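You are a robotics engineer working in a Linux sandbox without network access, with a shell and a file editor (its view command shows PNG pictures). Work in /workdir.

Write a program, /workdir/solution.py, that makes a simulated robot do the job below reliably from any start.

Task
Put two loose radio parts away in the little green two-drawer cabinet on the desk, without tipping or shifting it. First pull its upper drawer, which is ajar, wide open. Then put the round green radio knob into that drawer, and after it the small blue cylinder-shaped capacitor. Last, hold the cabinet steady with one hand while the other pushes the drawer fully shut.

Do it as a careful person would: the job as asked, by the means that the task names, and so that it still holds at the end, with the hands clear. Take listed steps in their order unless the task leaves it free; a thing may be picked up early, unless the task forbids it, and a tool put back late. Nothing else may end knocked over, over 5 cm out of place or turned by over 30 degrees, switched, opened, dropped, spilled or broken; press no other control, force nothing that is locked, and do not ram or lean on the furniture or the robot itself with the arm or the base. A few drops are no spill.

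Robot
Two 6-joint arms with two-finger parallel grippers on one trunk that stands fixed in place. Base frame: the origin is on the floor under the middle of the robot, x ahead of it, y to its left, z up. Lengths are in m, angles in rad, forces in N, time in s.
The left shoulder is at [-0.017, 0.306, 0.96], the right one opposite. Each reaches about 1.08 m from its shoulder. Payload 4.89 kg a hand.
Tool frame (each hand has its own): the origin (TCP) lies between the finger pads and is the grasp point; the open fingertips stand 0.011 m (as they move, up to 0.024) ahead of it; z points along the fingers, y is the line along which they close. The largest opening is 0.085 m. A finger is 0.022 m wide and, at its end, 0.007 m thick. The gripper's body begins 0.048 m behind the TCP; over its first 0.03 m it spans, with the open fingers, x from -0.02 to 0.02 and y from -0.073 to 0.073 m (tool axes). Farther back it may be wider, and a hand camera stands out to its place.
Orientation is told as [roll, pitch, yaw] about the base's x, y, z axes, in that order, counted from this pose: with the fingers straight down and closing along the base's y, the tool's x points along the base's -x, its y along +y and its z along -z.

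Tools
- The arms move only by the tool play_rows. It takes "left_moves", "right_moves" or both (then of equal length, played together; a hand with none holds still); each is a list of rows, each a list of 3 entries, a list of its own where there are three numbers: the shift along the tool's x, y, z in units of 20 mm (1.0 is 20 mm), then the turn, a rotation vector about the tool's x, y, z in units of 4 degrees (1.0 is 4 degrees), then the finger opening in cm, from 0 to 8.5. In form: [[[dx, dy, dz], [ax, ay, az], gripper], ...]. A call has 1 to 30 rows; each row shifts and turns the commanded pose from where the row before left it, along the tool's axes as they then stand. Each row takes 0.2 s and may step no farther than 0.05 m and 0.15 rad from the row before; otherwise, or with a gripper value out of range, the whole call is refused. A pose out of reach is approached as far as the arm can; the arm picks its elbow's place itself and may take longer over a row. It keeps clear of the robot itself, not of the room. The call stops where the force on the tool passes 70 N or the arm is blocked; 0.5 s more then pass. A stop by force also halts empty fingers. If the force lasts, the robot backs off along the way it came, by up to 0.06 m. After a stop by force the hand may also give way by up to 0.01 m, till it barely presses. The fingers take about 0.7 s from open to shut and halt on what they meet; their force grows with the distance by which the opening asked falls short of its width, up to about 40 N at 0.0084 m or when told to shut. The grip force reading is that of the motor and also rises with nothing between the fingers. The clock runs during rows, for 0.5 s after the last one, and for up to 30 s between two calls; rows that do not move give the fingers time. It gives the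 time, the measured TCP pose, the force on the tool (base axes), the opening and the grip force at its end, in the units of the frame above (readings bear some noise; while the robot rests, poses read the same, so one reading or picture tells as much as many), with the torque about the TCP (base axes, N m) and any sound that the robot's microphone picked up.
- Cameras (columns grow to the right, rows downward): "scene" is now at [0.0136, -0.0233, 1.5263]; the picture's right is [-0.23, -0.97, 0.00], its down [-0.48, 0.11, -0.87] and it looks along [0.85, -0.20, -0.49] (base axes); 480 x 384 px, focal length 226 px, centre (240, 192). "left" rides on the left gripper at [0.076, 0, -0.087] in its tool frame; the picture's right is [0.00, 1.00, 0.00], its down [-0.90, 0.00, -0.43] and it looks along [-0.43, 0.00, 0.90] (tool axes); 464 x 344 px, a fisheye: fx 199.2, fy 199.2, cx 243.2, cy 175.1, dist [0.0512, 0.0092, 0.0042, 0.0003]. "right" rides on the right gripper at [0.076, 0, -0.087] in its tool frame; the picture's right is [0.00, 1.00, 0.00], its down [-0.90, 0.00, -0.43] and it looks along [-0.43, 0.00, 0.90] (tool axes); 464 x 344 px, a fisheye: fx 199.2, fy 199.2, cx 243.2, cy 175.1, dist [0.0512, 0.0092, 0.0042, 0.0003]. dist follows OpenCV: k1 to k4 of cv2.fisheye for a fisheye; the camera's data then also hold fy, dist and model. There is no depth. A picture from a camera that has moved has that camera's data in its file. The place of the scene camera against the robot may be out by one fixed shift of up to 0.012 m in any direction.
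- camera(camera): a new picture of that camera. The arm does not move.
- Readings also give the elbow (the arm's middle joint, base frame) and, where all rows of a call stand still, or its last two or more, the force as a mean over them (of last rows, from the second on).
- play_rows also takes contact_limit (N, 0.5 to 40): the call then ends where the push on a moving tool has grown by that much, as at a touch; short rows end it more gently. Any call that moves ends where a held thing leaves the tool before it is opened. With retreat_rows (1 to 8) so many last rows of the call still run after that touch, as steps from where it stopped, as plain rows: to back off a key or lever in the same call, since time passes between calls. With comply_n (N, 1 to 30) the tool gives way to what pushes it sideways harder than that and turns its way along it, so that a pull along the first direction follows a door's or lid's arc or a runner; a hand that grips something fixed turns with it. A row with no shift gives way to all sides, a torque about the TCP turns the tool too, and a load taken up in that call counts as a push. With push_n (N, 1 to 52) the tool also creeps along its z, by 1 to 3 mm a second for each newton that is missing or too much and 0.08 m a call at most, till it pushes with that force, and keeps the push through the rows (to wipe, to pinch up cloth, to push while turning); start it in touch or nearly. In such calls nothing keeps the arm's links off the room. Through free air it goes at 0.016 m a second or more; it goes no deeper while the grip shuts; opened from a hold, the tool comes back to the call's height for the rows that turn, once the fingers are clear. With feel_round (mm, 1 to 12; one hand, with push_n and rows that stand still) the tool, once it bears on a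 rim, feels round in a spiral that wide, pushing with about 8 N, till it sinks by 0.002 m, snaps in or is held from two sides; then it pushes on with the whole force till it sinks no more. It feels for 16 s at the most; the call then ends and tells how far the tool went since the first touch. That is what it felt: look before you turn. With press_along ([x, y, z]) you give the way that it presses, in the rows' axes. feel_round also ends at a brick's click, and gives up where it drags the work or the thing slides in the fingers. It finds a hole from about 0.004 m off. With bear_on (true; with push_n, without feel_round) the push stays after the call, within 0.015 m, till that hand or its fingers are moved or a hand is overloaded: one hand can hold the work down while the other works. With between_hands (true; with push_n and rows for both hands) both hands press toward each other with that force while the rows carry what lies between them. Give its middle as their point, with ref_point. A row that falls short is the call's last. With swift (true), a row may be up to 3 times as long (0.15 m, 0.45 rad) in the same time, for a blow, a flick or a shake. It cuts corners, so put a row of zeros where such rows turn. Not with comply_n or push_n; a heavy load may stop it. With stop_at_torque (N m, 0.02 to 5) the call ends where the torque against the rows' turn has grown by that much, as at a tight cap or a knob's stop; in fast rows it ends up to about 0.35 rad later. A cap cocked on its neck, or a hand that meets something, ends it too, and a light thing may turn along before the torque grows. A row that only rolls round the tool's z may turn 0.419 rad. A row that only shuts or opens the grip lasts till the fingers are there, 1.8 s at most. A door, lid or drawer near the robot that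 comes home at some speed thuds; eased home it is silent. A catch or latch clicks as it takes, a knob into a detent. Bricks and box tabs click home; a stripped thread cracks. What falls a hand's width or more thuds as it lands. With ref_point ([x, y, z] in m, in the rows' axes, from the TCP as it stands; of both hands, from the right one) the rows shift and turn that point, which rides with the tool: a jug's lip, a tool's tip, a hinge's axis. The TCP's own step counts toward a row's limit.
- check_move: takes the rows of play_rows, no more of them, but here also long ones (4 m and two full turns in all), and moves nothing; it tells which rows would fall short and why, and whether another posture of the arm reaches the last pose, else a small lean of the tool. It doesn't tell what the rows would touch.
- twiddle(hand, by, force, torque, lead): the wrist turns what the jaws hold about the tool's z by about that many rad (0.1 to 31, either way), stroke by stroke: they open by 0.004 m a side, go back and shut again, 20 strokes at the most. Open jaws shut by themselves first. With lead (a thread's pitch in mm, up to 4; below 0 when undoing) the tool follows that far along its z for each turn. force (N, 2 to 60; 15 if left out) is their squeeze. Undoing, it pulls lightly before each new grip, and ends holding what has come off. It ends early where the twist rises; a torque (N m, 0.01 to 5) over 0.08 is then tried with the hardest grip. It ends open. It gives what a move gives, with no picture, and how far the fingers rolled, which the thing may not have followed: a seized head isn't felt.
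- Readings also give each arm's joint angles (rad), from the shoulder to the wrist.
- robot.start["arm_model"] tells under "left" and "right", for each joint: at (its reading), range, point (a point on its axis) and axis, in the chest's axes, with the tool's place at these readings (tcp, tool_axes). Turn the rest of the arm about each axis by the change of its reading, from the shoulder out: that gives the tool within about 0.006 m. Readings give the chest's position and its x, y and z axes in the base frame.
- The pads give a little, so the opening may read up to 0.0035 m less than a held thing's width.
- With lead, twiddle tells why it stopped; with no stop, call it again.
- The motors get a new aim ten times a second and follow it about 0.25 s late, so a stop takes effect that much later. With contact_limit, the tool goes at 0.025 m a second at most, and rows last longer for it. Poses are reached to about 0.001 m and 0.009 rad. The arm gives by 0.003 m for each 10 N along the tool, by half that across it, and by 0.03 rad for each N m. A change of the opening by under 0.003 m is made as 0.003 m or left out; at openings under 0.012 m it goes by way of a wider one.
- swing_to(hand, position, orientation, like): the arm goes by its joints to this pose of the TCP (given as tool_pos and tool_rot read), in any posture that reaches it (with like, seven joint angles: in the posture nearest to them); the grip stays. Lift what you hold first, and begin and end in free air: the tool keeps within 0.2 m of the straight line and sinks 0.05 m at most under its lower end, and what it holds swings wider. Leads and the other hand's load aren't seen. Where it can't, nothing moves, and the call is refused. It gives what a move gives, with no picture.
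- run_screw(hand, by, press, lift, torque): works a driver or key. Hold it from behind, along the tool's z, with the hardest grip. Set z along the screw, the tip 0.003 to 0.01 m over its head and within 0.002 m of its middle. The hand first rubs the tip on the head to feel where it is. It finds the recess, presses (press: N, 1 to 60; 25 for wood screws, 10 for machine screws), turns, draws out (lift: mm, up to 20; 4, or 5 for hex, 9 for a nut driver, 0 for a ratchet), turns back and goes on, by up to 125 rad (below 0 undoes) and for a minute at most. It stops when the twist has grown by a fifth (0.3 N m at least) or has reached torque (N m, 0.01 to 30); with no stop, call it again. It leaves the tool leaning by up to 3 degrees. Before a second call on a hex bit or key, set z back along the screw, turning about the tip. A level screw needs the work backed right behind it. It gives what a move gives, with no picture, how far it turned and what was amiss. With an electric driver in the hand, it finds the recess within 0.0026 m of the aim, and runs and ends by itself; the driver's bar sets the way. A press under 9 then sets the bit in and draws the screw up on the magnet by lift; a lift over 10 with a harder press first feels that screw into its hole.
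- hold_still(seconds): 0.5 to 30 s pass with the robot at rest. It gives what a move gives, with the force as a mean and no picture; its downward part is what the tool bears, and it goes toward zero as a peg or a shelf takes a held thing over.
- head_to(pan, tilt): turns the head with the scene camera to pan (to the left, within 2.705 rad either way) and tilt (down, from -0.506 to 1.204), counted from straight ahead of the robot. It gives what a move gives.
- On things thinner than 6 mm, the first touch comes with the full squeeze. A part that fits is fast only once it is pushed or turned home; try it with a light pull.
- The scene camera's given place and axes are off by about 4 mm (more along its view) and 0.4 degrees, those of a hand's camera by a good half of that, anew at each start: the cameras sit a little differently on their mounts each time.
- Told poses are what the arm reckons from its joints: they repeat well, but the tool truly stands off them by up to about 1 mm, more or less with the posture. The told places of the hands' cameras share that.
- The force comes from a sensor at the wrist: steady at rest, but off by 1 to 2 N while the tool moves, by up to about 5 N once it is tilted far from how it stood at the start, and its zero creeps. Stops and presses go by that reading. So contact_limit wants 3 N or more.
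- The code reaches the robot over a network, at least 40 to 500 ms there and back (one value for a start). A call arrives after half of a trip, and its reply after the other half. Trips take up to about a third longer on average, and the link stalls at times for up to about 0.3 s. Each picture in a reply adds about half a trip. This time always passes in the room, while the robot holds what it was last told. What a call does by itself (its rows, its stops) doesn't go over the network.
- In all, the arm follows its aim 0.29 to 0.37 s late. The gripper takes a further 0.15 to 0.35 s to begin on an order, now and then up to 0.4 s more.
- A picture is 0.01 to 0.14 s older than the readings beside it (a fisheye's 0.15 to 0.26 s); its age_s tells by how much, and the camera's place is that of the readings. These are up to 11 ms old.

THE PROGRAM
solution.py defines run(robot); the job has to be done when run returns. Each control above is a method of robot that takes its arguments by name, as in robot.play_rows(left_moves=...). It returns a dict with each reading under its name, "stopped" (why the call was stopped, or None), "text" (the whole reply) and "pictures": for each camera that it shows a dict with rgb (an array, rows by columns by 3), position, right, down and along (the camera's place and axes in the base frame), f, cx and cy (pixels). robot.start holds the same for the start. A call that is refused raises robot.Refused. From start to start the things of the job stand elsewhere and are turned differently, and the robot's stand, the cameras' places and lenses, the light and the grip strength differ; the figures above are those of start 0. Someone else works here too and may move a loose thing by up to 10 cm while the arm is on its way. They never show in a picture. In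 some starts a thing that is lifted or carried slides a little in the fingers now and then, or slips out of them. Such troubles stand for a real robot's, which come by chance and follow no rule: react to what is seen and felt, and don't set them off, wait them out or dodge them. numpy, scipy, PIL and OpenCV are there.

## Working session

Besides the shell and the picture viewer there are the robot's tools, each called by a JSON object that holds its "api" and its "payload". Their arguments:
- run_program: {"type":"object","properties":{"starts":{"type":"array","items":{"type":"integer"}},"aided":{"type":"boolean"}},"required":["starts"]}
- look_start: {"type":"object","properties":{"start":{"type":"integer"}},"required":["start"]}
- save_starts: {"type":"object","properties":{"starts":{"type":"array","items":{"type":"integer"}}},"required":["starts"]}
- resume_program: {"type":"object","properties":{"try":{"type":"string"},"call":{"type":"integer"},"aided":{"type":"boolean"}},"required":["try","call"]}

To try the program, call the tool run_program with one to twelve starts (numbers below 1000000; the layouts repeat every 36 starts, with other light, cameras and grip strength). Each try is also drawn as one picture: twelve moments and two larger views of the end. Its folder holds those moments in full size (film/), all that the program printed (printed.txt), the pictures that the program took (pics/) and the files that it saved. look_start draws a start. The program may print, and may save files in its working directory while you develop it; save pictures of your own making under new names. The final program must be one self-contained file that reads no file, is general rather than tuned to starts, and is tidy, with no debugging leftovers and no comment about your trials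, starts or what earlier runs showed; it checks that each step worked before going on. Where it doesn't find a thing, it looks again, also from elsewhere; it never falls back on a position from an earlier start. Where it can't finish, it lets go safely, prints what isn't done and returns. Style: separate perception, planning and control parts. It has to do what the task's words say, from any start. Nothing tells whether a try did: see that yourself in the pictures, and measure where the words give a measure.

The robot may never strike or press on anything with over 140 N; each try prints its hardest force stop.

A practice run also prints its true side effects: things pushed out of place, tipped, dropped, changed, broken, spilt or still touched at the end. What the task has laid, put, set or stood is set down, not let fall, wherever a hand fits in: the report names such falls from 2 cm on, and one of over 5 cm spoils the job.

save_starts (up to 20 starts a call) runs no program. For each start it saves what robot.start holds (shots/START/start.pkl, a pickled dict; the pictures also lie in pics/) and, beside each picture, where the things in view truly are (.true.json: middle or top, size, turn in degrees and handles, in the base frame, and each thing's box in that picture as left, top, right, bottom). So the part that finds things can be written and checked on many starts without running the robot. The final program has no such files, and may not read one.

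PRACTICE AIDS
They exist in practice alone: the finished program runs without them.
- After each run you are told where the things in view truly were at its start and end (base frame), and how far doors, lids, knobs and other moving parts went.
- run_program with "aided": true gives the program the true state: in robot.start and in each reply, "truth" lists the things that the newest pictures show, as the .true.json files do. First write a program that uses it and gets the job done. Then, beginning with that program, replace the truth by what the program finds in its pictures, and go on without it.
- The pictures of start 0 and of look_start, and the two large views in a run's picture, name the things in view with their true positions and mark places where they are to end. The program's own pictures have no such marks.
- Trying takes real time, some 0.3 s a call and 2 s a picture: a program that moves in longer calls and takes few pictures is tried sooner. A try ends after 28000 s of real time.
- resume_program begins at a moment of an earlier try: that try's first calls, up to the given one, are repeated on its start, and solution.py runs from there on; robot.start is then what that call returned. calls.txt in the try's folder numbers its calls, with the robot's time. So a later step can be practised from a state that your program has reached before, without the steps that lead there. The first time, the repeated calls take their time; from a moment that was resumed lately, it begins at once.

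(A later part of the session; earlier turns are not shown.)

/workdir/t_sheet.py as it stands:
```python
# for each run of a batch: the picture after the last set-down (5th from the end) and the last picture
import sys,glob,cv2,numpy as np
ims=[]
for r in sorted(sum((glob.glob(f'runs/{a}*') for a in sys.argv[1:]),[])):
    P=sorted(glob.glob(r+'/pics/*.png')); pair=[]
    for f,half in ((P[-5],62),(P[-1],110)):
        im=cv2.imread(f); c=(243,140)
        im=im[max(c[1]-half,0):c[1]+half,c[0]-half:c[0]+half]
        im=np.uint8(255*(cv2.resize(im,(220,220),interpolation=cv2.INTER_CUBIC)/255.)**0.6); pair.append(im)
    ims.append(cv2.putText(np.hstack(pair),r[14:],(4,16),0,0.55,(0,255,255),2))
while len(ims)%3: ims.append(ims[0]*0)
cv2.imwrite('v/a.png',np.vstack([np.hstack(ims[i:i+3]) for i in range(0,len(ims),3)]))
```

```bash
cd /workdir; python t_sheet.py 038; cmp solution.py final_v2.py && echo same; cmp solution.py runs/038_start521632/solution.py && echo same-as-run; grep -n -i -E "open\(|import os|pickle|json|truth|debug|todo|\bstart [0-9]|layout|\btrial run|earlier run" solution.py; grep -n "print(" solution.py; for d in runs/035_* runs/038_*; do echo "$(basename $d) $(grep -c 'not in the fingers' $d/printed.txt)"; done | awk '$2>0{n++} {print} END{print n" tries with a lost or missed grip"}'
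```

```text
same
same-as-run
2090:                print(f"Trying again: {trouble}.")
2098:        print(f"Nothing is done: {trouble}.")
2108:    print("Not done: " + ", ".join(left) + "." if left else "Both parts are in the drawer, and it is shut.")
2110:        print(f"Not as asked: the {kind.name} fell into the drawer instead of being set down.")
035_start402185 0
035_start451332 1
035_start461841 1
035_start540321 0
035_start666752 2
035_start72803 1
035_start789708 3
035_start807552 0
035_start808464 0
035_start858296 0
035_start895143 0
035_start897658 0
038_start291774 0
038_start37433 0
038_start434529 0
038_start487608 0
038_start491016 0
038_start521632 1
038_start601603 0
038_start676327 2
038_start877889 0
038_start899148 0
038_start89929 1
038_start916201 1
9 tries with a lost or missed grip
```

View /workdir/v/a.png

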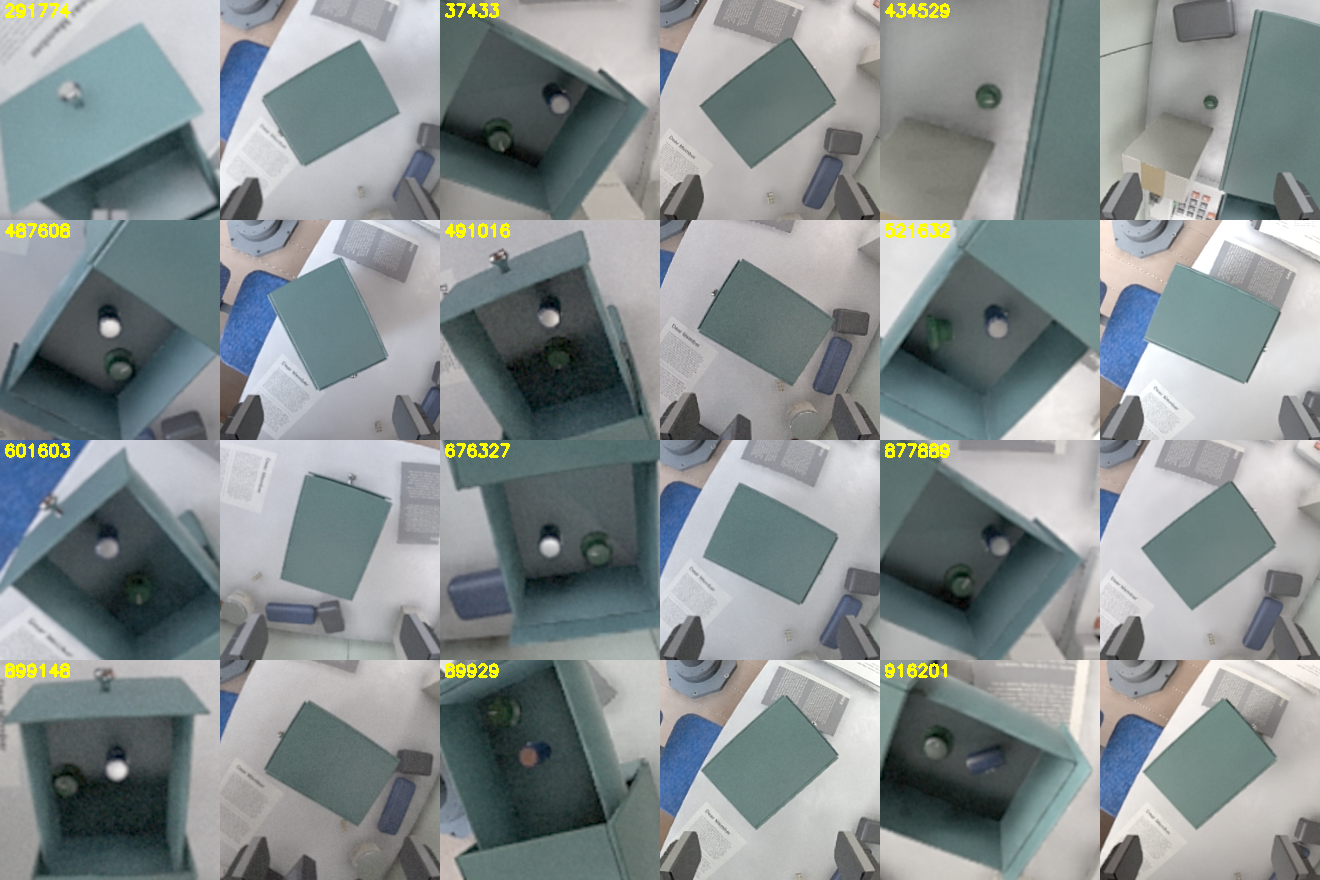

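```bash
cd /workdir; sed -n 420,915p solution.py
```

```text
        darkest = self.rgb.min(2)
        usable = self.rgb.max(2) < 250
        logs -= np.median(logs[usable & (darkest >= np.percentile(darkest[usable], 88))], axis=0)
        self.light = logs[..., 1]
        green, blue = logs[..., 1] - logs[..., 0], logs[..., 2] - logs[..., 1]
        self.pale = ramp(self.light, -0.95, -0.65) * ramp(np.hypot(green, blue), 0.2, 0.12)
        self.green = ramp(green, 0.25, 0.4) * ramp(blue, 0.15, 0.05)
        self.teal = ramp(green, 0.1, 0.2) * ramp(blue, 0.22, 0.12) * ramp(self.light, -0.25, -0.45)
        self.cabinet = np.maximum(self.teal, 0.6 * ramp(self.light, -1.5, -1.9))
        around = cv2.medianBlur(np.uint8(np.clip(128 + 200 * blue, 0, 255)), 61)
        bluer = blue - (np.float32(around) - 127.5) / 200
        self.tints = {KNOB: ramp(bluer, -0.03, -0.11) * ramp(blue, 0.0, -0.08) * ramp(green, 0.05, 0.16),
                      CAPACITOR: ramp(bluer, 0.04, 0.16) * ramp(blue, 0.03, 0.13) * ramp(green, -0.08, 0.0)}

    def remounted(self, mount):
        """The same picture with the camera shifted and turned (three numbers each, in its own axes)."""
        view = copy(self)
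        view.origin = self.origin + mount[:3] @ self.axes
        view.axes = Rotation.from_rotvec(mount[3:]).as_matrix() @ self.axes
        return view

    def project(self, points):
        seen = (points - self.origin) @ self.axes.T
        if self.lens is None:
            return self.middle + self.focal * seen[..., :2] / np.maximum(seen[..., 2:], 1e-3)
        off = np.hypot(seen[..., 0], seen[..., 1]) + 1e-12
        angle = np.arctan2(off, seen[..., 2])
        return self.middle + self.focal * seen[..., :2] * (angle * np.polyval(self.lens, angle ** 2) / off)[..., None]

    def rays(self, pixels):
        flat = (pixels - self.middle) / self.focal
        off = np.linalg.norm(flat, axis=-1, keepdims=True) + 1e-12
        angle = np.arctan(off)
        if self.lens is not None:
            for _ in range(10):
                angle = off / np.polyval(self.lens, angle ** 2)
        return np.concatenate([np.sin(angle) * flat / off, np.cos(angle)], -1) @ self.axes

    def inside(self, pixels, border=2):
        within = ((pixels >= border) & (pixels < np.array(self.rgb.shape[1::-1]) - 1 - border)).all(-1)
        if self.lens is None:
            return within
        return within & (np.linalg.norm((pixels - self.middle) / self.focal, axis=-1) < 1.12)

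    def read(self, image, pixels):
        """The image's values at a table of pixels."""
        return cv2.remap(image, np.float32(pixels), None, cv2.INTER_LINEAR, borderMode=cv2.BORDER_CONSTANT)

    def hidden(self, points, margin=0.003):
        """Which points lie behind the robot's own parts."""
        distance = np.linalg.norm(points - self.origin, axis=-1, keepdims=True)
        centres, radii = self.balls[0] - self.origin, self.balls[1]
        along = (points - self.origin) / distance @ centres.T
        crossing = dot(centres, centres) - along ** 2 < (radii + margin) ** 2
        return (crossing & (along > 0) & (along < distance + radii)).any(-1)

    def free(self, image):
        """The image with zeros wherever the robot or the lens's rim is."""
        rows, columns = image.shape
        pixels = np.stack(np.meshgrid(np.arange(1.5, columns, 4), np.arange(1.5, rows, 4)), -1)
        usable = self.inside(pixels, 0) & ~self.hidden(self.origin + 2 * self.rays(pixels), 0.002)
        return image * cv2.resize(np.float32(usable), (columns, rows))

    def edge_offsets(self, pixels, normals, reach):
        """For each pixel, how far along its normal the nearest clear colour step lies, and its strength."""
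        steps = np.arange(-reach - 1, reach + 1.1, 0.5)
        line, along = pixels[:, None] + steps[:, None] * normals[:, None], normals[:, None, ::-1] * [1, -1]
        profile = np.mean([self.read(self.rgb, line + k * along) for k in (-1.5, 0, 1.5)], axis=0)
        slope = np.linalg.norm(profile[:, 2:] - profile[:, :-2], axis=2)
        before, here, after, steps = slope[:, :-2], slope[:, 1:-1], slope[:, 2:], steps[2:-2]
        worth = np.sqrt(here) * np.exp(-(steps / reach) ** 2) * ((here >= before) & (here > after))
        each, peak = np.arange(len(pixels)), worth.argmax(1)
        before, here, after = before[each, peak], here[each, peak], after[each, peak]
        nudge = 0.25 * (before - after) / np.minimum(before - 2 * here + after, -1e-6)
        return steps[peak] + np.clip(nudge, -0.25, 0.25), here * (worth[each, peak] > 0)


def find_desk(views, rng):
    """The desk's frame from its pale top and the green cupboard under it, or None."""
    patches = [("pale", 1.0, grid([0.01, -0.8, 0], [0.45, 0.7, 0], (4, 8, 1))),
               ("pale", 1.0, grid([0.003, -0.9, 0], [0.025, 0.7, 0], (3, 16, 1))),
               ("pale", -1.0, grid([-0.03, -0.9, -0.03], [-0.005, 0.7, -0.03], (3, 16, 1))),
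               ("green", 0.7, grid([0.04, 0.05, -0.6], [0.04, 0.75, -0.15], (1, 6, 4))),
               ("green", 0.5, grid([0.04, 0.004, -0.6], [0.04, 0.04, -0.15], (1, 4, 5))),
               ("green", -0.5, grid([0.04, -0.04, -0.6], [0.04, -0.004, -0.15], (1, 4, 5)))]
    images = [{name: view.free(getattr(view, name)) for name in ("pale", "green")} for view in views]

    def cost(trials):
        yaw, ahead, aside = trials.T[..., None]
        total = 0
        for name, weight, patch in patches:
            points = (level(yaw) * (ahead + patch[:, 0])[..., None] + (DESK_HEIGHT + patch[:, 2:]) * UP
                      + level(yaw + np.pi / 2) * (aside + patch[:, 1])[..., None])
            total -= weight * np.mean([v.read(i[name], v.project(points)).mean(1) for v, i in zip(views, images)], 0)
        return total

    (yaw, ahead, aside), best = search(cost, [-1.6, 0.25, -1.2], [1.6, 1.1, 0.8], rng, 4000, 12)
    origin = ahead * level(yaw) + aside * level(yaw + np.pi / 2)
    return Frame(*origin[:2], yaw) if best < -1.0 else None


def align_desk(views, desk, cabinet, rng):
    """Settle the desk's frame with near views of its front edge and of the dark paperweight on its pale top."""
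    local = np.r_[grid([-0.012, -0.5, 0], [0.012, 0.2, 0], (12, 40, 1)),
                  grid([0.39, -0.08, 0], [0.55, 0.01, 0], (40, 24, 1))]
    weight, patches = Frame(*desk.to_base(WEIGHT_PLACE)[:2], desk.yaw + WEIGHT_YAW), []
    for view in views:
        rays = unit(desk.to_base(local) - view.origin)
        dark, covered = (np.isfinite(frame.depth(view.origin, rays, boxes))
                         for frame, boxes in ((weight, WEIGHT_SHAPE), (cabinet, cabinet.boxes + [[-0.015], [0.015]])))
        pale = np.where(dark | (local[:, 0] < 0), -1, 1) * ~covered
        patches.append((view, view.free(2 * ramp(view.light, -1.1, -0.5) - 1), pale))

    def cost(trials):
        points = np.array([Frame(*trial).to_base(local) for trial in trials])
        match = sum(view.read(image, view.project(points)) @ pale for view, image, pale in patches)
        return 30 * (((trials - state) / span) ** 2).sum(1) - match

    state, span = np.r_[desk.origin[:2], desk.yaw], np.array([0.03, 0.03, 0.02])
    return Frame(*search(cost, state - span, state + span, rng, 400, 9)[0])


def spot_cabinet(views, desk):
    """A rough middle of the cabinet: where a body of its size is teal in all views. None if nowhere."""
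    places = desk.to_base(grid([*WORK_AREA[0], 0], [*WORK_AREA[1], 0], (36, 65, 1)))
    points = places[:, None] + grid([-0.045, -0.045, 0.02], [0.045, 0.045, 0.19], (3, 3, 4))
    teal, seen = 0, 0
    for view in views:
        pixels = view.project(points)
        teal += view.read(view.free(view.teal), pixels).mean(1)
        seen += view.read(view.free(np.ones_like(view.teal)), pixels).mean(1)
    share = teal / (seen + 0.5)
    return places[share > 0.9 * share.max()].mean(0) if share.max() > 0.4 else None


def outline_cabinet(view, near, slide, rng):
    """Guesses at the cabinet's pose from above: both ways round of the outline that best covers its colour."""
    size, step = 220, 0.003
    cells = grid([0, 0, 0], [size - 1, size - 1, 0], (size, size, 1)) - [size / 2, size / 2, 0]
    plane = near * [1, 1, 0] + cells * step
    pixels = view.project(plane + (DESK_HEIGHT + CABINET_TOP) * UP).reshape(size, size, 2).transpose(1, 0, 2)
    vote = view.read(view.free(2 * view.cabinet - 1), pixels)
    shape = Cabinet(0.0, 0.0, 0.0, slide)
    corners = np.concatenate([grid(*box, (2, 2, 2)) for box in (shape.body[0], shape.front[0])]) - [slide / 2, 0, 0]

    def cost(trials):
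        totals = []
        for trial in trials:
            rays = Frame(*trial).to_base(corners) - view.origin
            flat = view.origin + rays * (DESK_HEIGHT + CABINET_TOP - view.origin[2]) / rays[:, 2:] - near
            mask = np.zeros((size, size), np.uint8)
            cv2.fillConvexPoly(mask, cv2.convexHull(np.int32((flat[:, :2] / step + size / 2) * 8)), 1, shift=3)
            totals.append(-cv2.mean(vote, mask)[0] * cv2.countNonZero(mask))
        return np.array(totals)

    (x, y, yaw), _ = search(cost, [*near[:2] - 0.15, -np.pi], [*near[:2] + 0.15, np.pi], rng, 2500)
    return [Cabinet(*([x, y] - slide / 2 * level(way)[:2]), way, slide) for way in (yaw, yaw + np.pi)]


class Edges:
    """The points on the cabinet's edges that a view should show, with their normals in the picture."""

    def __init__(self, view, cabinet):
        moving = np.r_[cabinet.front, cabinet.walls[:2]]
        table = np.array([np.r_[a + (b - a) * t, unit(b - a), slides]
                          for slides, boxes in enumerate((cabinet.body, moving))
                          for box in boxes for a, b in box_edges(box)
                          for t in np.linspace(0, 1, int(np.linalg.norm(b - a) / 0.005) + 2)[1:-1]])
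        local, eye = table[:, :3], cabinet.to_local(view.origin)
        points = cabinet.to_base(local)
        pixels = view.project(points)
        normals = unit(view.project(cabinet.to_base(local + 0.001 * table[:, 3:6])) - pixels)[:, ::-1] * [1, -1]
        behind, ahead = (cast(eye, view.rays(pixels + side * normals) @ cabinet.axes, cabinet.sheets)[1]
                         for side in (-1.2, 1.2))
        use = ((cast(eye, unit(local - eye), cabinet.boxes)[0] > np.linalg.norm(local - eye, axis=1) - 0.001)
               & (behind != ahead) & view.inside(pixels, 4) & ~view.hidden(points, 0.004))
        self.slides, self.pixels = table[use, 6], pixels[use]
        self.local = local[use] - np.outer(self.slides * cabinet.slide, [1, 0, 0])
        self.normals = np.where(behind[:, None] < 0, -normals, normals)[use]
        self.outline = ((behind < 0) | (ahead < 0))[use]

    def points(self, state):
        """Where they are for a cabinet's state (x, y, yaw, slide), or for many."""
        x, y, yaw, slide = np.moveaxis(state, -1, 0)[..., None]
        out, across = self.local[:, 0] + self.slides * slide, self.local[:, 1]
        flat = x + out * np.cos(yaw) - across * np.sin(yaw), y + out * np.sin(yaw) + across * np.cos(yaw)
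        return np.stack([*flat, np.broadcast_to(DESK_HEIGHT + self.local[:, 2], out.shape)], -1)


def settle_cabinet(view, guess, rng, span=(0.016, 0.016, 0.12, 0.016)):
    """Move a guess to where the outline has the cabinet's colour inside, and the inner edges show."""
    edges = Edges(view, guess)
    if len(edges.local) < 40:
        return guess
    relief = np.sqrt(cv2.GaussianBlur(view.rgb[..., 1], (0, 0), 1.0))

    def cost(trials):
        pixels = view.project(edges.points(trials))

        def step(image, reach):
            return view.read(image, pixels - reach * edges.normals) - view.read(image, pixels + reach * edges.normals)

        colour = (step(view.cabinet, 1.5) + step(view.cabinet, 4)) * edges.outline
        match = (colour + np.tanh(np.abs(step(relief, 1.2)))).mean(1)
        return 0.01 * (((trials - guess.state) / span) ** 2).sum(1) - match

    state, _ = search(cost, guess.state - span, guess.state + span, rng, 400, 7)
    return Cabinet(*state[:3], np.clip(state[3], 0, TRAVEL))


def overhang(view, cabinet):
    """The share of a strip just ahead of the drawer, or just behind the body, that has the cabinet's colour."""
    strip = grid([0, -0.045, FRONT_TOP], [0.009, 0.045, FRONT_TOP], (4, 12, 1))
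    eye, shares = cabinet.to_local(view.origin), []
    for start in (FRONT_OUTER + cabinet.slide + 0.003, -HALF_LENGTH - 0.017):
        local = strip + [start, 0, 0]
        points = cabinet.to_base(local)
        pixels = view.project(points)
        beside = np.isinf(cast(eye, unit(local - eye), cabinet.boxes + [[-0.001], [0.001]])[0])
        use = beside & view.inside(pixels) & ~view.hidden(points)
        shares.append(view.read(view.teal, pixels[None])[0] @ use / (use.sum() + 2))
    return max(shares)


def fit_cabinet(views, guess, mount_spread=KNOWN_MOUNT):
    """Draw the cabinet's edges onto those in the pictures.

    Given some spread (shift, turn), the mount of the camera that took them all is fitted as well.
    Gives the cabinet, the mount, and the share of edges that agree in the worst picture.
    """
    start, spread = np.r_[guess.state, np.zeros(6)], np.r_[0.01, 0.01, 0.1, 0.01, np.repeat(mount_spread, 3)]
    state = start
    for reach in (4, 3, 2) if len(views) == 1 else (6, 5, 4, 3, 2):
        matches = []
        for view in views:
            edges = Edges(view.remounted(state[4:]), Cabinet(*state[:4]))
            if len(edges.local) < 40:
                return guess, start[4:], 0.0
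            offsets, strength = view.edge_offsets(edges.pixels, edges.normals, reach)
            matches.append((view, edges, edges.pixels + offsets[:, None] * edges.normals, strength))

        def gaps(trial):
            return [dot(view.remounted(trial[4:]).project(edges.points(trial[:4])) - found, edges.normals)
                    for view, edges, found, _ in matches]

        weight = np.concatenate([ramp(strength, 1.5, 12) * np.where(edges.outline, 1.0, 0.7)
                                 for _, edges, _, strength in matches])
        state = least_squares(lambda trial: np.r_[weight * np.concatenate(gaps(trial)), (trial - start) / spread],
                              state, loss="soft_l1", f_scale=reach / 6, x_scale=spread, xtol=1e-4, ftol=1e-4).x
    cabinet = Cabinet(*state[:3], np.clip(state[3], -0.002, TRAVEL + 0.002))
    agreement = min(np.average((np.abs(gap) < 1.2) & (strength > 2.5), weights=np.where(edges.outline, 1.0, 0.4))
                    - 0.5 * ramp(overhang(view.remounted(state[4:]), cabinet), 0.2, 0.55)
                    for gap, (view, edges, _, strength) in zip(gaps(state), matches))
    return cabinet, state[4:], agreement


def locate_cabinet(view, guess, mount_spread, rng):
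    """The cabinet in one view, near a guess or else anywhere around it, and the share of its edges that agree."""
    def guesses():
        yield guess
        yield settle_cabinet(view, guess, rng)
        for slide in (guess.slide, *np.linspace(0, TRAVEL, 5)):
            yield from (settle_cabinet(view, rough, rng) for rough in outline_cabinet(view, guess.middle, slide, rng))

    fits = []
    for start in guesses():
        cabinet, _, agreement = fit_cabinet([view], start, mount_spread)
        fits.append((cabinet, agreement))
        best = max(fits, key=lambda fit: fit[1])
        if len(fits) % 2 == 0 and best[1] > 0.78 - 0.01 * len(fits):
            break
    return best


def part_cover(kind, origin, rays, centres, axes):
    """Which rays meet the coloured faces of a part, for each of many centres and axes."""
    height = kind.cylinders[-1][2]
    eye = origin - centres
    eye_along, ray_along = dot(eye, axes)[:, None], axes @ rays.T
    ray_along = np.where(np.abs(ray_along) < 1e-6, 1e-6, ray_along)
    a, b = np.maximum(1 - ray_along ** 2, 1e-6), eye @ rays.T - eye_along * ray_along
    cover = False
    for radius, foot, top in kind.cylinders:
        square = b ** 2 - a * (dot(eye, eye)[:, None] - eye_along ** 2 - radius ** 2)
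        root = np.sqrt(np.maximum(square, 0))
        ends = [(end - height / 2 - eye_along) / ray_along for end in (foot, top)]
        enter, leave = np.maximum((-b - root) / a, np.minimum(*ends)), np.minimum((root - b) / a, np.maximum(*ends))
        hit = (square > 0) & (enter < leave)
        if kind is CAPACITOR:  # its top is bare metal inside a thin rim
            off = a * enter ** 2 + 2 * b * enter + dot(eye, eye)[:, None] - eye_along ** 2
            hit &= (off > (0.85 * radius) ** 2) | (ray_along > 0)
        cover |= hit
    return cover


def resting_place(origin, ray, kind, desk, cabinet):
    """Where a part seen along a ray would be: on the cabinet, in its drawer or on the desk. None if nowhere."""
    def at(support):
        return origin + ray * (DESK_HEIGHT + support + kind.cylinders[-1][2] / 2 - origin[2]) / ray[2]

    def in_sight(place):
        blocked = min(cabinet.depth(origin, ray[None], cabinet.screens), desk.depth(origin, ray[None], KEEP_OUT))[0]
        return 0 < (place - origin) @ ray < blocked

    on_top, in_drawer, on_desk = at(CABINET_TOP), at(TRAY_FLOOR), at(0.0)
    flat = desk.to_local(on_desk)[:2]
    options = ((on_top, (np.abs(cabinet.to_local(on_top)[:2]) < [HALF_LENGTH - 0.005, HALF_WIDTH - 0.005]).all()),
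               (in_drawer, cabinet.holds(in_drawer)),
               (on_desk, ((flat > WORK_AREA[0]) & (flat < WORK_AREA[1])).all()))
    return next((place for place, borne in options if borne and in_sight(place)), None)


def spot_parts(view, kind, desk, cabinet):
    """Blobs of the part's colour and size, as (likeness, place)."""
    tint = view.free(view.tints[kind])
    mask = np.uint8(cv2.GaussianBlur(tint, (0, 0), 0.8) > 0.35)
    mask = cv2.morphologyEx(mask, cv2.MORPH_CLOSE, np.ones((3, 3), np.uint8))
    _, labels, stats, middles = cv2.connectedComponentsWithStats(mask)
    spots = []
    for label in np.flatnonzero(stats[1:, cv2.CC_STAT_AREA] >= 5) + 1:
        ray = view.rays(middles[label])
        place = resting_place(view.origin, ray, kind, desk, cabinet) if ray[2] < -0.3 else None
        if place is None:
            continue
        blob, distance = labels == label, np.linalg.norm(place - view.origin)
        scale = distance / view.focal[0]
        area = tint[blob].sum() * scale ** 2 / kind.shown_area
        width, length = (np.sort(cv2.minAreaRect(cv2.findNonZero(np.uint8(blob)))[1]) + 1) * scale
        surroundings = cv2.circle(np.zeros(tint.shape, np.uint8), np.int32(middles[label]), int(0.04 / scale), 1, -1)
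        alone = tint[blob].sum() / tint[surroundings > 0].sum()
        likeness = (ramp(area, 0.0, 1.0) * ramp(area, 4.0, 2.5) * ramp(length, 0.055, 0.04) * ramp(width, 0.004, 0.012)
                    * ramp(alone, 0.35, 0.65))
        if likeness > 0.1:
            spots.append((likeness * ramp(distance, 1.0, 0.3), place))
    return spots


def fit_part(views, kind, near, cabinet, favour, rng):
    """The pose that best covers the part's colour in near views, and its overlap (0 to 1) in the last of them.

    Its usual way of resting is favoured by this much overlap.
    """
    patches = []
    for view in views:
        distance = np.linalg.norm(near - view.origin)
        span = 0.032 * view.focal[0] / distance
        pixels = view.project(near) + grid([-span, -span], [span, span], (40, 40))
        rays = view.rays(pixels)
        use = (view.inside(pixels) & ~view.hidden(view.origin + rays * distance, 0.0)
               & (cabinet.depth(view.origin, rays, cabinet.screens) > distance - 0.02))
        patches.append((view.origin, np.float32(rays[use]), view.read(view.tints[kind], pixels[None])[0][use]))
    model = Part(kind, near, UP)
    support = near[2] - model.height / 2

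    def parts(trials, rise):
        axes = level(trials[:, 3]) * np.sqrt(1 - rise ** 2) + rise * UP
        return np.c_[trials[:, :2], support + trials[:, 2] + model.depth(rise)], axes

    def overlap(trials, rise):
        shares = []
        for origin, rays, tint in patches:
            cover = part_cover(kind, np.float32(origin), rays, *map(np.float32, parts(trials, rise)))
            both = cover @ tint
            shares.append(both / (cover.sum(1) + tint.sum() - both + 1))
        return np.array(shares)

    fits = []
    for rise in kind.rests:
        trial, cost = search(lambda trials: kind.height_cost * trials[:, 2] - overlap(trials, rise).mean(0),
                             [*near[:2] - 0.015, 0.0, -np.pi], [*near[:2] + 0.015, 0.025, np.pi], rng, 400, 7)
        centres, axes = parts(trial[None], rise)
        merit = favour * (rise == kind.rests[0]) - cost
        fits.append((merit, Part(kind, centres[0], axes[0]), overlap(trial[None], rise)[-1, 0]))
    return max(fits, key=lambda fit: fit[0])[1:]


class World:
    """What is known of the room: the desk's frame, the cabinet, the parts, and which places have been seen."""

    def __init__(self, desk, cabinet):
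        self.desk, self.cabinet = desk, cabinet
        self.parts, self.trust, self.handled, self.stored = {}, {}, set(), set()
        self.sightings = {kind: [] for kind in KINDS}
        self.lookalikes = {kind: np.zeros((0, 3)) for kind in KINDS}
        places = grid([*WORK_AREA[0] + 0.02, 0.01], [*WORK_AREA[1] - 0.02, 0.01], (27, 47, 1))
        self.desk_places = desk.to_base(places[box_distance(places + 0.02 * UP, KEEP_OUT) > 0.02])
        self.bare = np.zeros(len(self.places), bool)
        self.unseen = {kind: np.ones(len(self.places), bool) for kind in KINDS}
        self.last_known = dict.fromkeys(KINDS, desk.to_base([0.2, 0.05, 0]))

    @property
    def places(self):
        """Where a loose part is looked for: on the desk and on the drawer's floor."""
        low, high = self.cabinet.tray + [[0.015], [-0.015]]
        return np.r_[self.desk_places, self.cabinet.to_base(grid(low, high, (5, 3, 1)))]

    def move_cabinet(self, cabinet):
        """Take a new finding of the cabinet; what lies in its drawer goes along."""
        for kind in self.stored:
            part, old = self.parts[kind], self.cabinet
            centre = cabinet.to_base(old.to_local(part.centre) + [cabinet.slide - old.slide, 0, 0])
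            self.parts[kind] = Part(kind, centre, cabinet.axes @ (part.axis @ old.axes))
        self.cabinet = cabinet

    @contextmanager
    def supposing(self, slide):
        """For planning ahead: take the drawer to be this far out."""
        real = self.cabinet
        self.move_cabinet(real.slid(slide))
        try:
            yield
        finally:
            self.move_cabinet(real)

    def in_sight(self, view, points, margin):
        """Which points have neither the cabinet nor, within a margin, the robot between them and the camera."""
        rays, distance = unit(points - view.origin), np.linalg.norm(points - view.origin, axis=1)
        depth = self.cabinet.depth(view.origin, rays, self.cabinet.screens + [[-0.004], [0.004]])
        return (depth > distance) & ~view.hidden(points, margin)

    def shown(self, view, points):
        """Which points a view shows from near by and at a slant, with nothing known in the way."""
        rays, distance = unit(points - view.origin), np.linalg.norm(points - view.origin, axis=1)
        return ((distance < 0.5) & (rays[:, 2] > -0.985) & view.inside(view.project(points), 12)
                & (self.desk.depth(view.origin, rays, KEEP_OUT) > distance) & self.in_sight(view, points, 0.008))

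    def note(self, view, kinds):
        """Take in where a view shows these loose parts, and where it shows none."""
        shown = self.shown(view, self.places)
        if shown.any():
            patch = grid([-0.025, -0.025, -0.01], [0.025, 0.025, -0.01], (9, 9, 1))
            pixels = view.project(self.places[shown, None] + patch)
            even = np.ptp(view.read(view.light, pixels), axis=1) < 0.25
            self.bare[shown] = even & (view.read(view.pale, pixels).min(1) > 0.5)
        for kind in kinds:
            self.unseen[kind] &= ~shown
            if kind in self.parts and self.shown(view, self.parts[kind].centre[None])[0]:
                self.trust[kind] *= 0.3
            for likeness, place in spot_parts(view, kind, self.desk, self.cabinet):
                possible = kind in self.handled or place[2] < DESK_HEIGHT + TRAY_FLOOR
                ruled_out = (np.linalg.norm(self.lookalikes[kind] - place, axis=1) < 0.02).any()
                if possible and not ruled_out and likeness > self.trust.get(kind, 0):
                    self.put(Part(kind, place, UP), likeness)

    def refit(self, kind, view, place, rng):
        """Fit a part to a near view that shows it at a place, and to the latest others that do. Gives the overlap."""
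        earlier = [sighting for sighting in self.sightings[kind][-2:] if np.linalg.norm(sighting[1] - place) < 0.015]
        self.sightings[kind] = [*earlier, (view, place)]
        favour = 0.02 if kind in self.handled else 0.15
        part, overlap = fit_part([view for view, _ in self.sightings[kind]], kind, place, self.cabinet, favour, rng)
        if earlier and overlap < 0.65:  # it has been moved a little in between
            self.sightings[kind] = []
            return self.refit(kind, view, place, rng)
        self.put(part)
        return overlap

    def handle(self, kind):
        """A part is about to be touched; after that it may lie anyhow and anywhere."""
        self.handled.add(kind)
        self.sightings[kind] = []

    def put(self, part, trust=1.0):
        self.parts[part.kind], self.trust[part.kind] = part, trust

    def in_drawer(self, kind):
        return kind in self.parts and self.cabinet.holds(self.parts[kind].centre)

    def forget(self, kind):
        self.parts.pop(kind, None)
        self.trust.pop(kind, None)

    def lose(self, kind):
        """Forget where a part is; every place has to be looked at anew."""
        self.forget(kind)
        self.unseen[kind][:] = True

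    def unseen_places(self, kind):
        beside = box_distance(self.cabinet.to_local(self.places), self.cabinet.screens) > 0.011
        return self.places[self.unseen[kind] & beside]

    def free_places(self, kind):
        """Bare places with room for a hand all round, even with the drawer open."""
        room = np.minimum(box_distance(self.desk.to_local(self.places), KEEP_OUT) + 0.03,
                          box_distance(self.cabinet.to_local(self.places + 0.1 * UP), self.cabinet.slid(TRAVEL).boxes))
        for other in self.parts.values():
            if other.kind is not kind:
                room = np.minimum(room, np.linalg.norm(self.places - other.centre, axis=1) + 0.02)
        return self.places[self.bare & (room > 0.09) & (self.desk.to_local(self.places)[:, 0] > 0.07)]


# ======================================================================================
# Planning
# ======================================================================================

TRAVEL_HEIGHT = CABINET_TOP + 0.035        # hands go from place to place above the cabinet's top
LEAST_MARGIN = 0.4                         # share of the wanted clearances that a plan must keep
```

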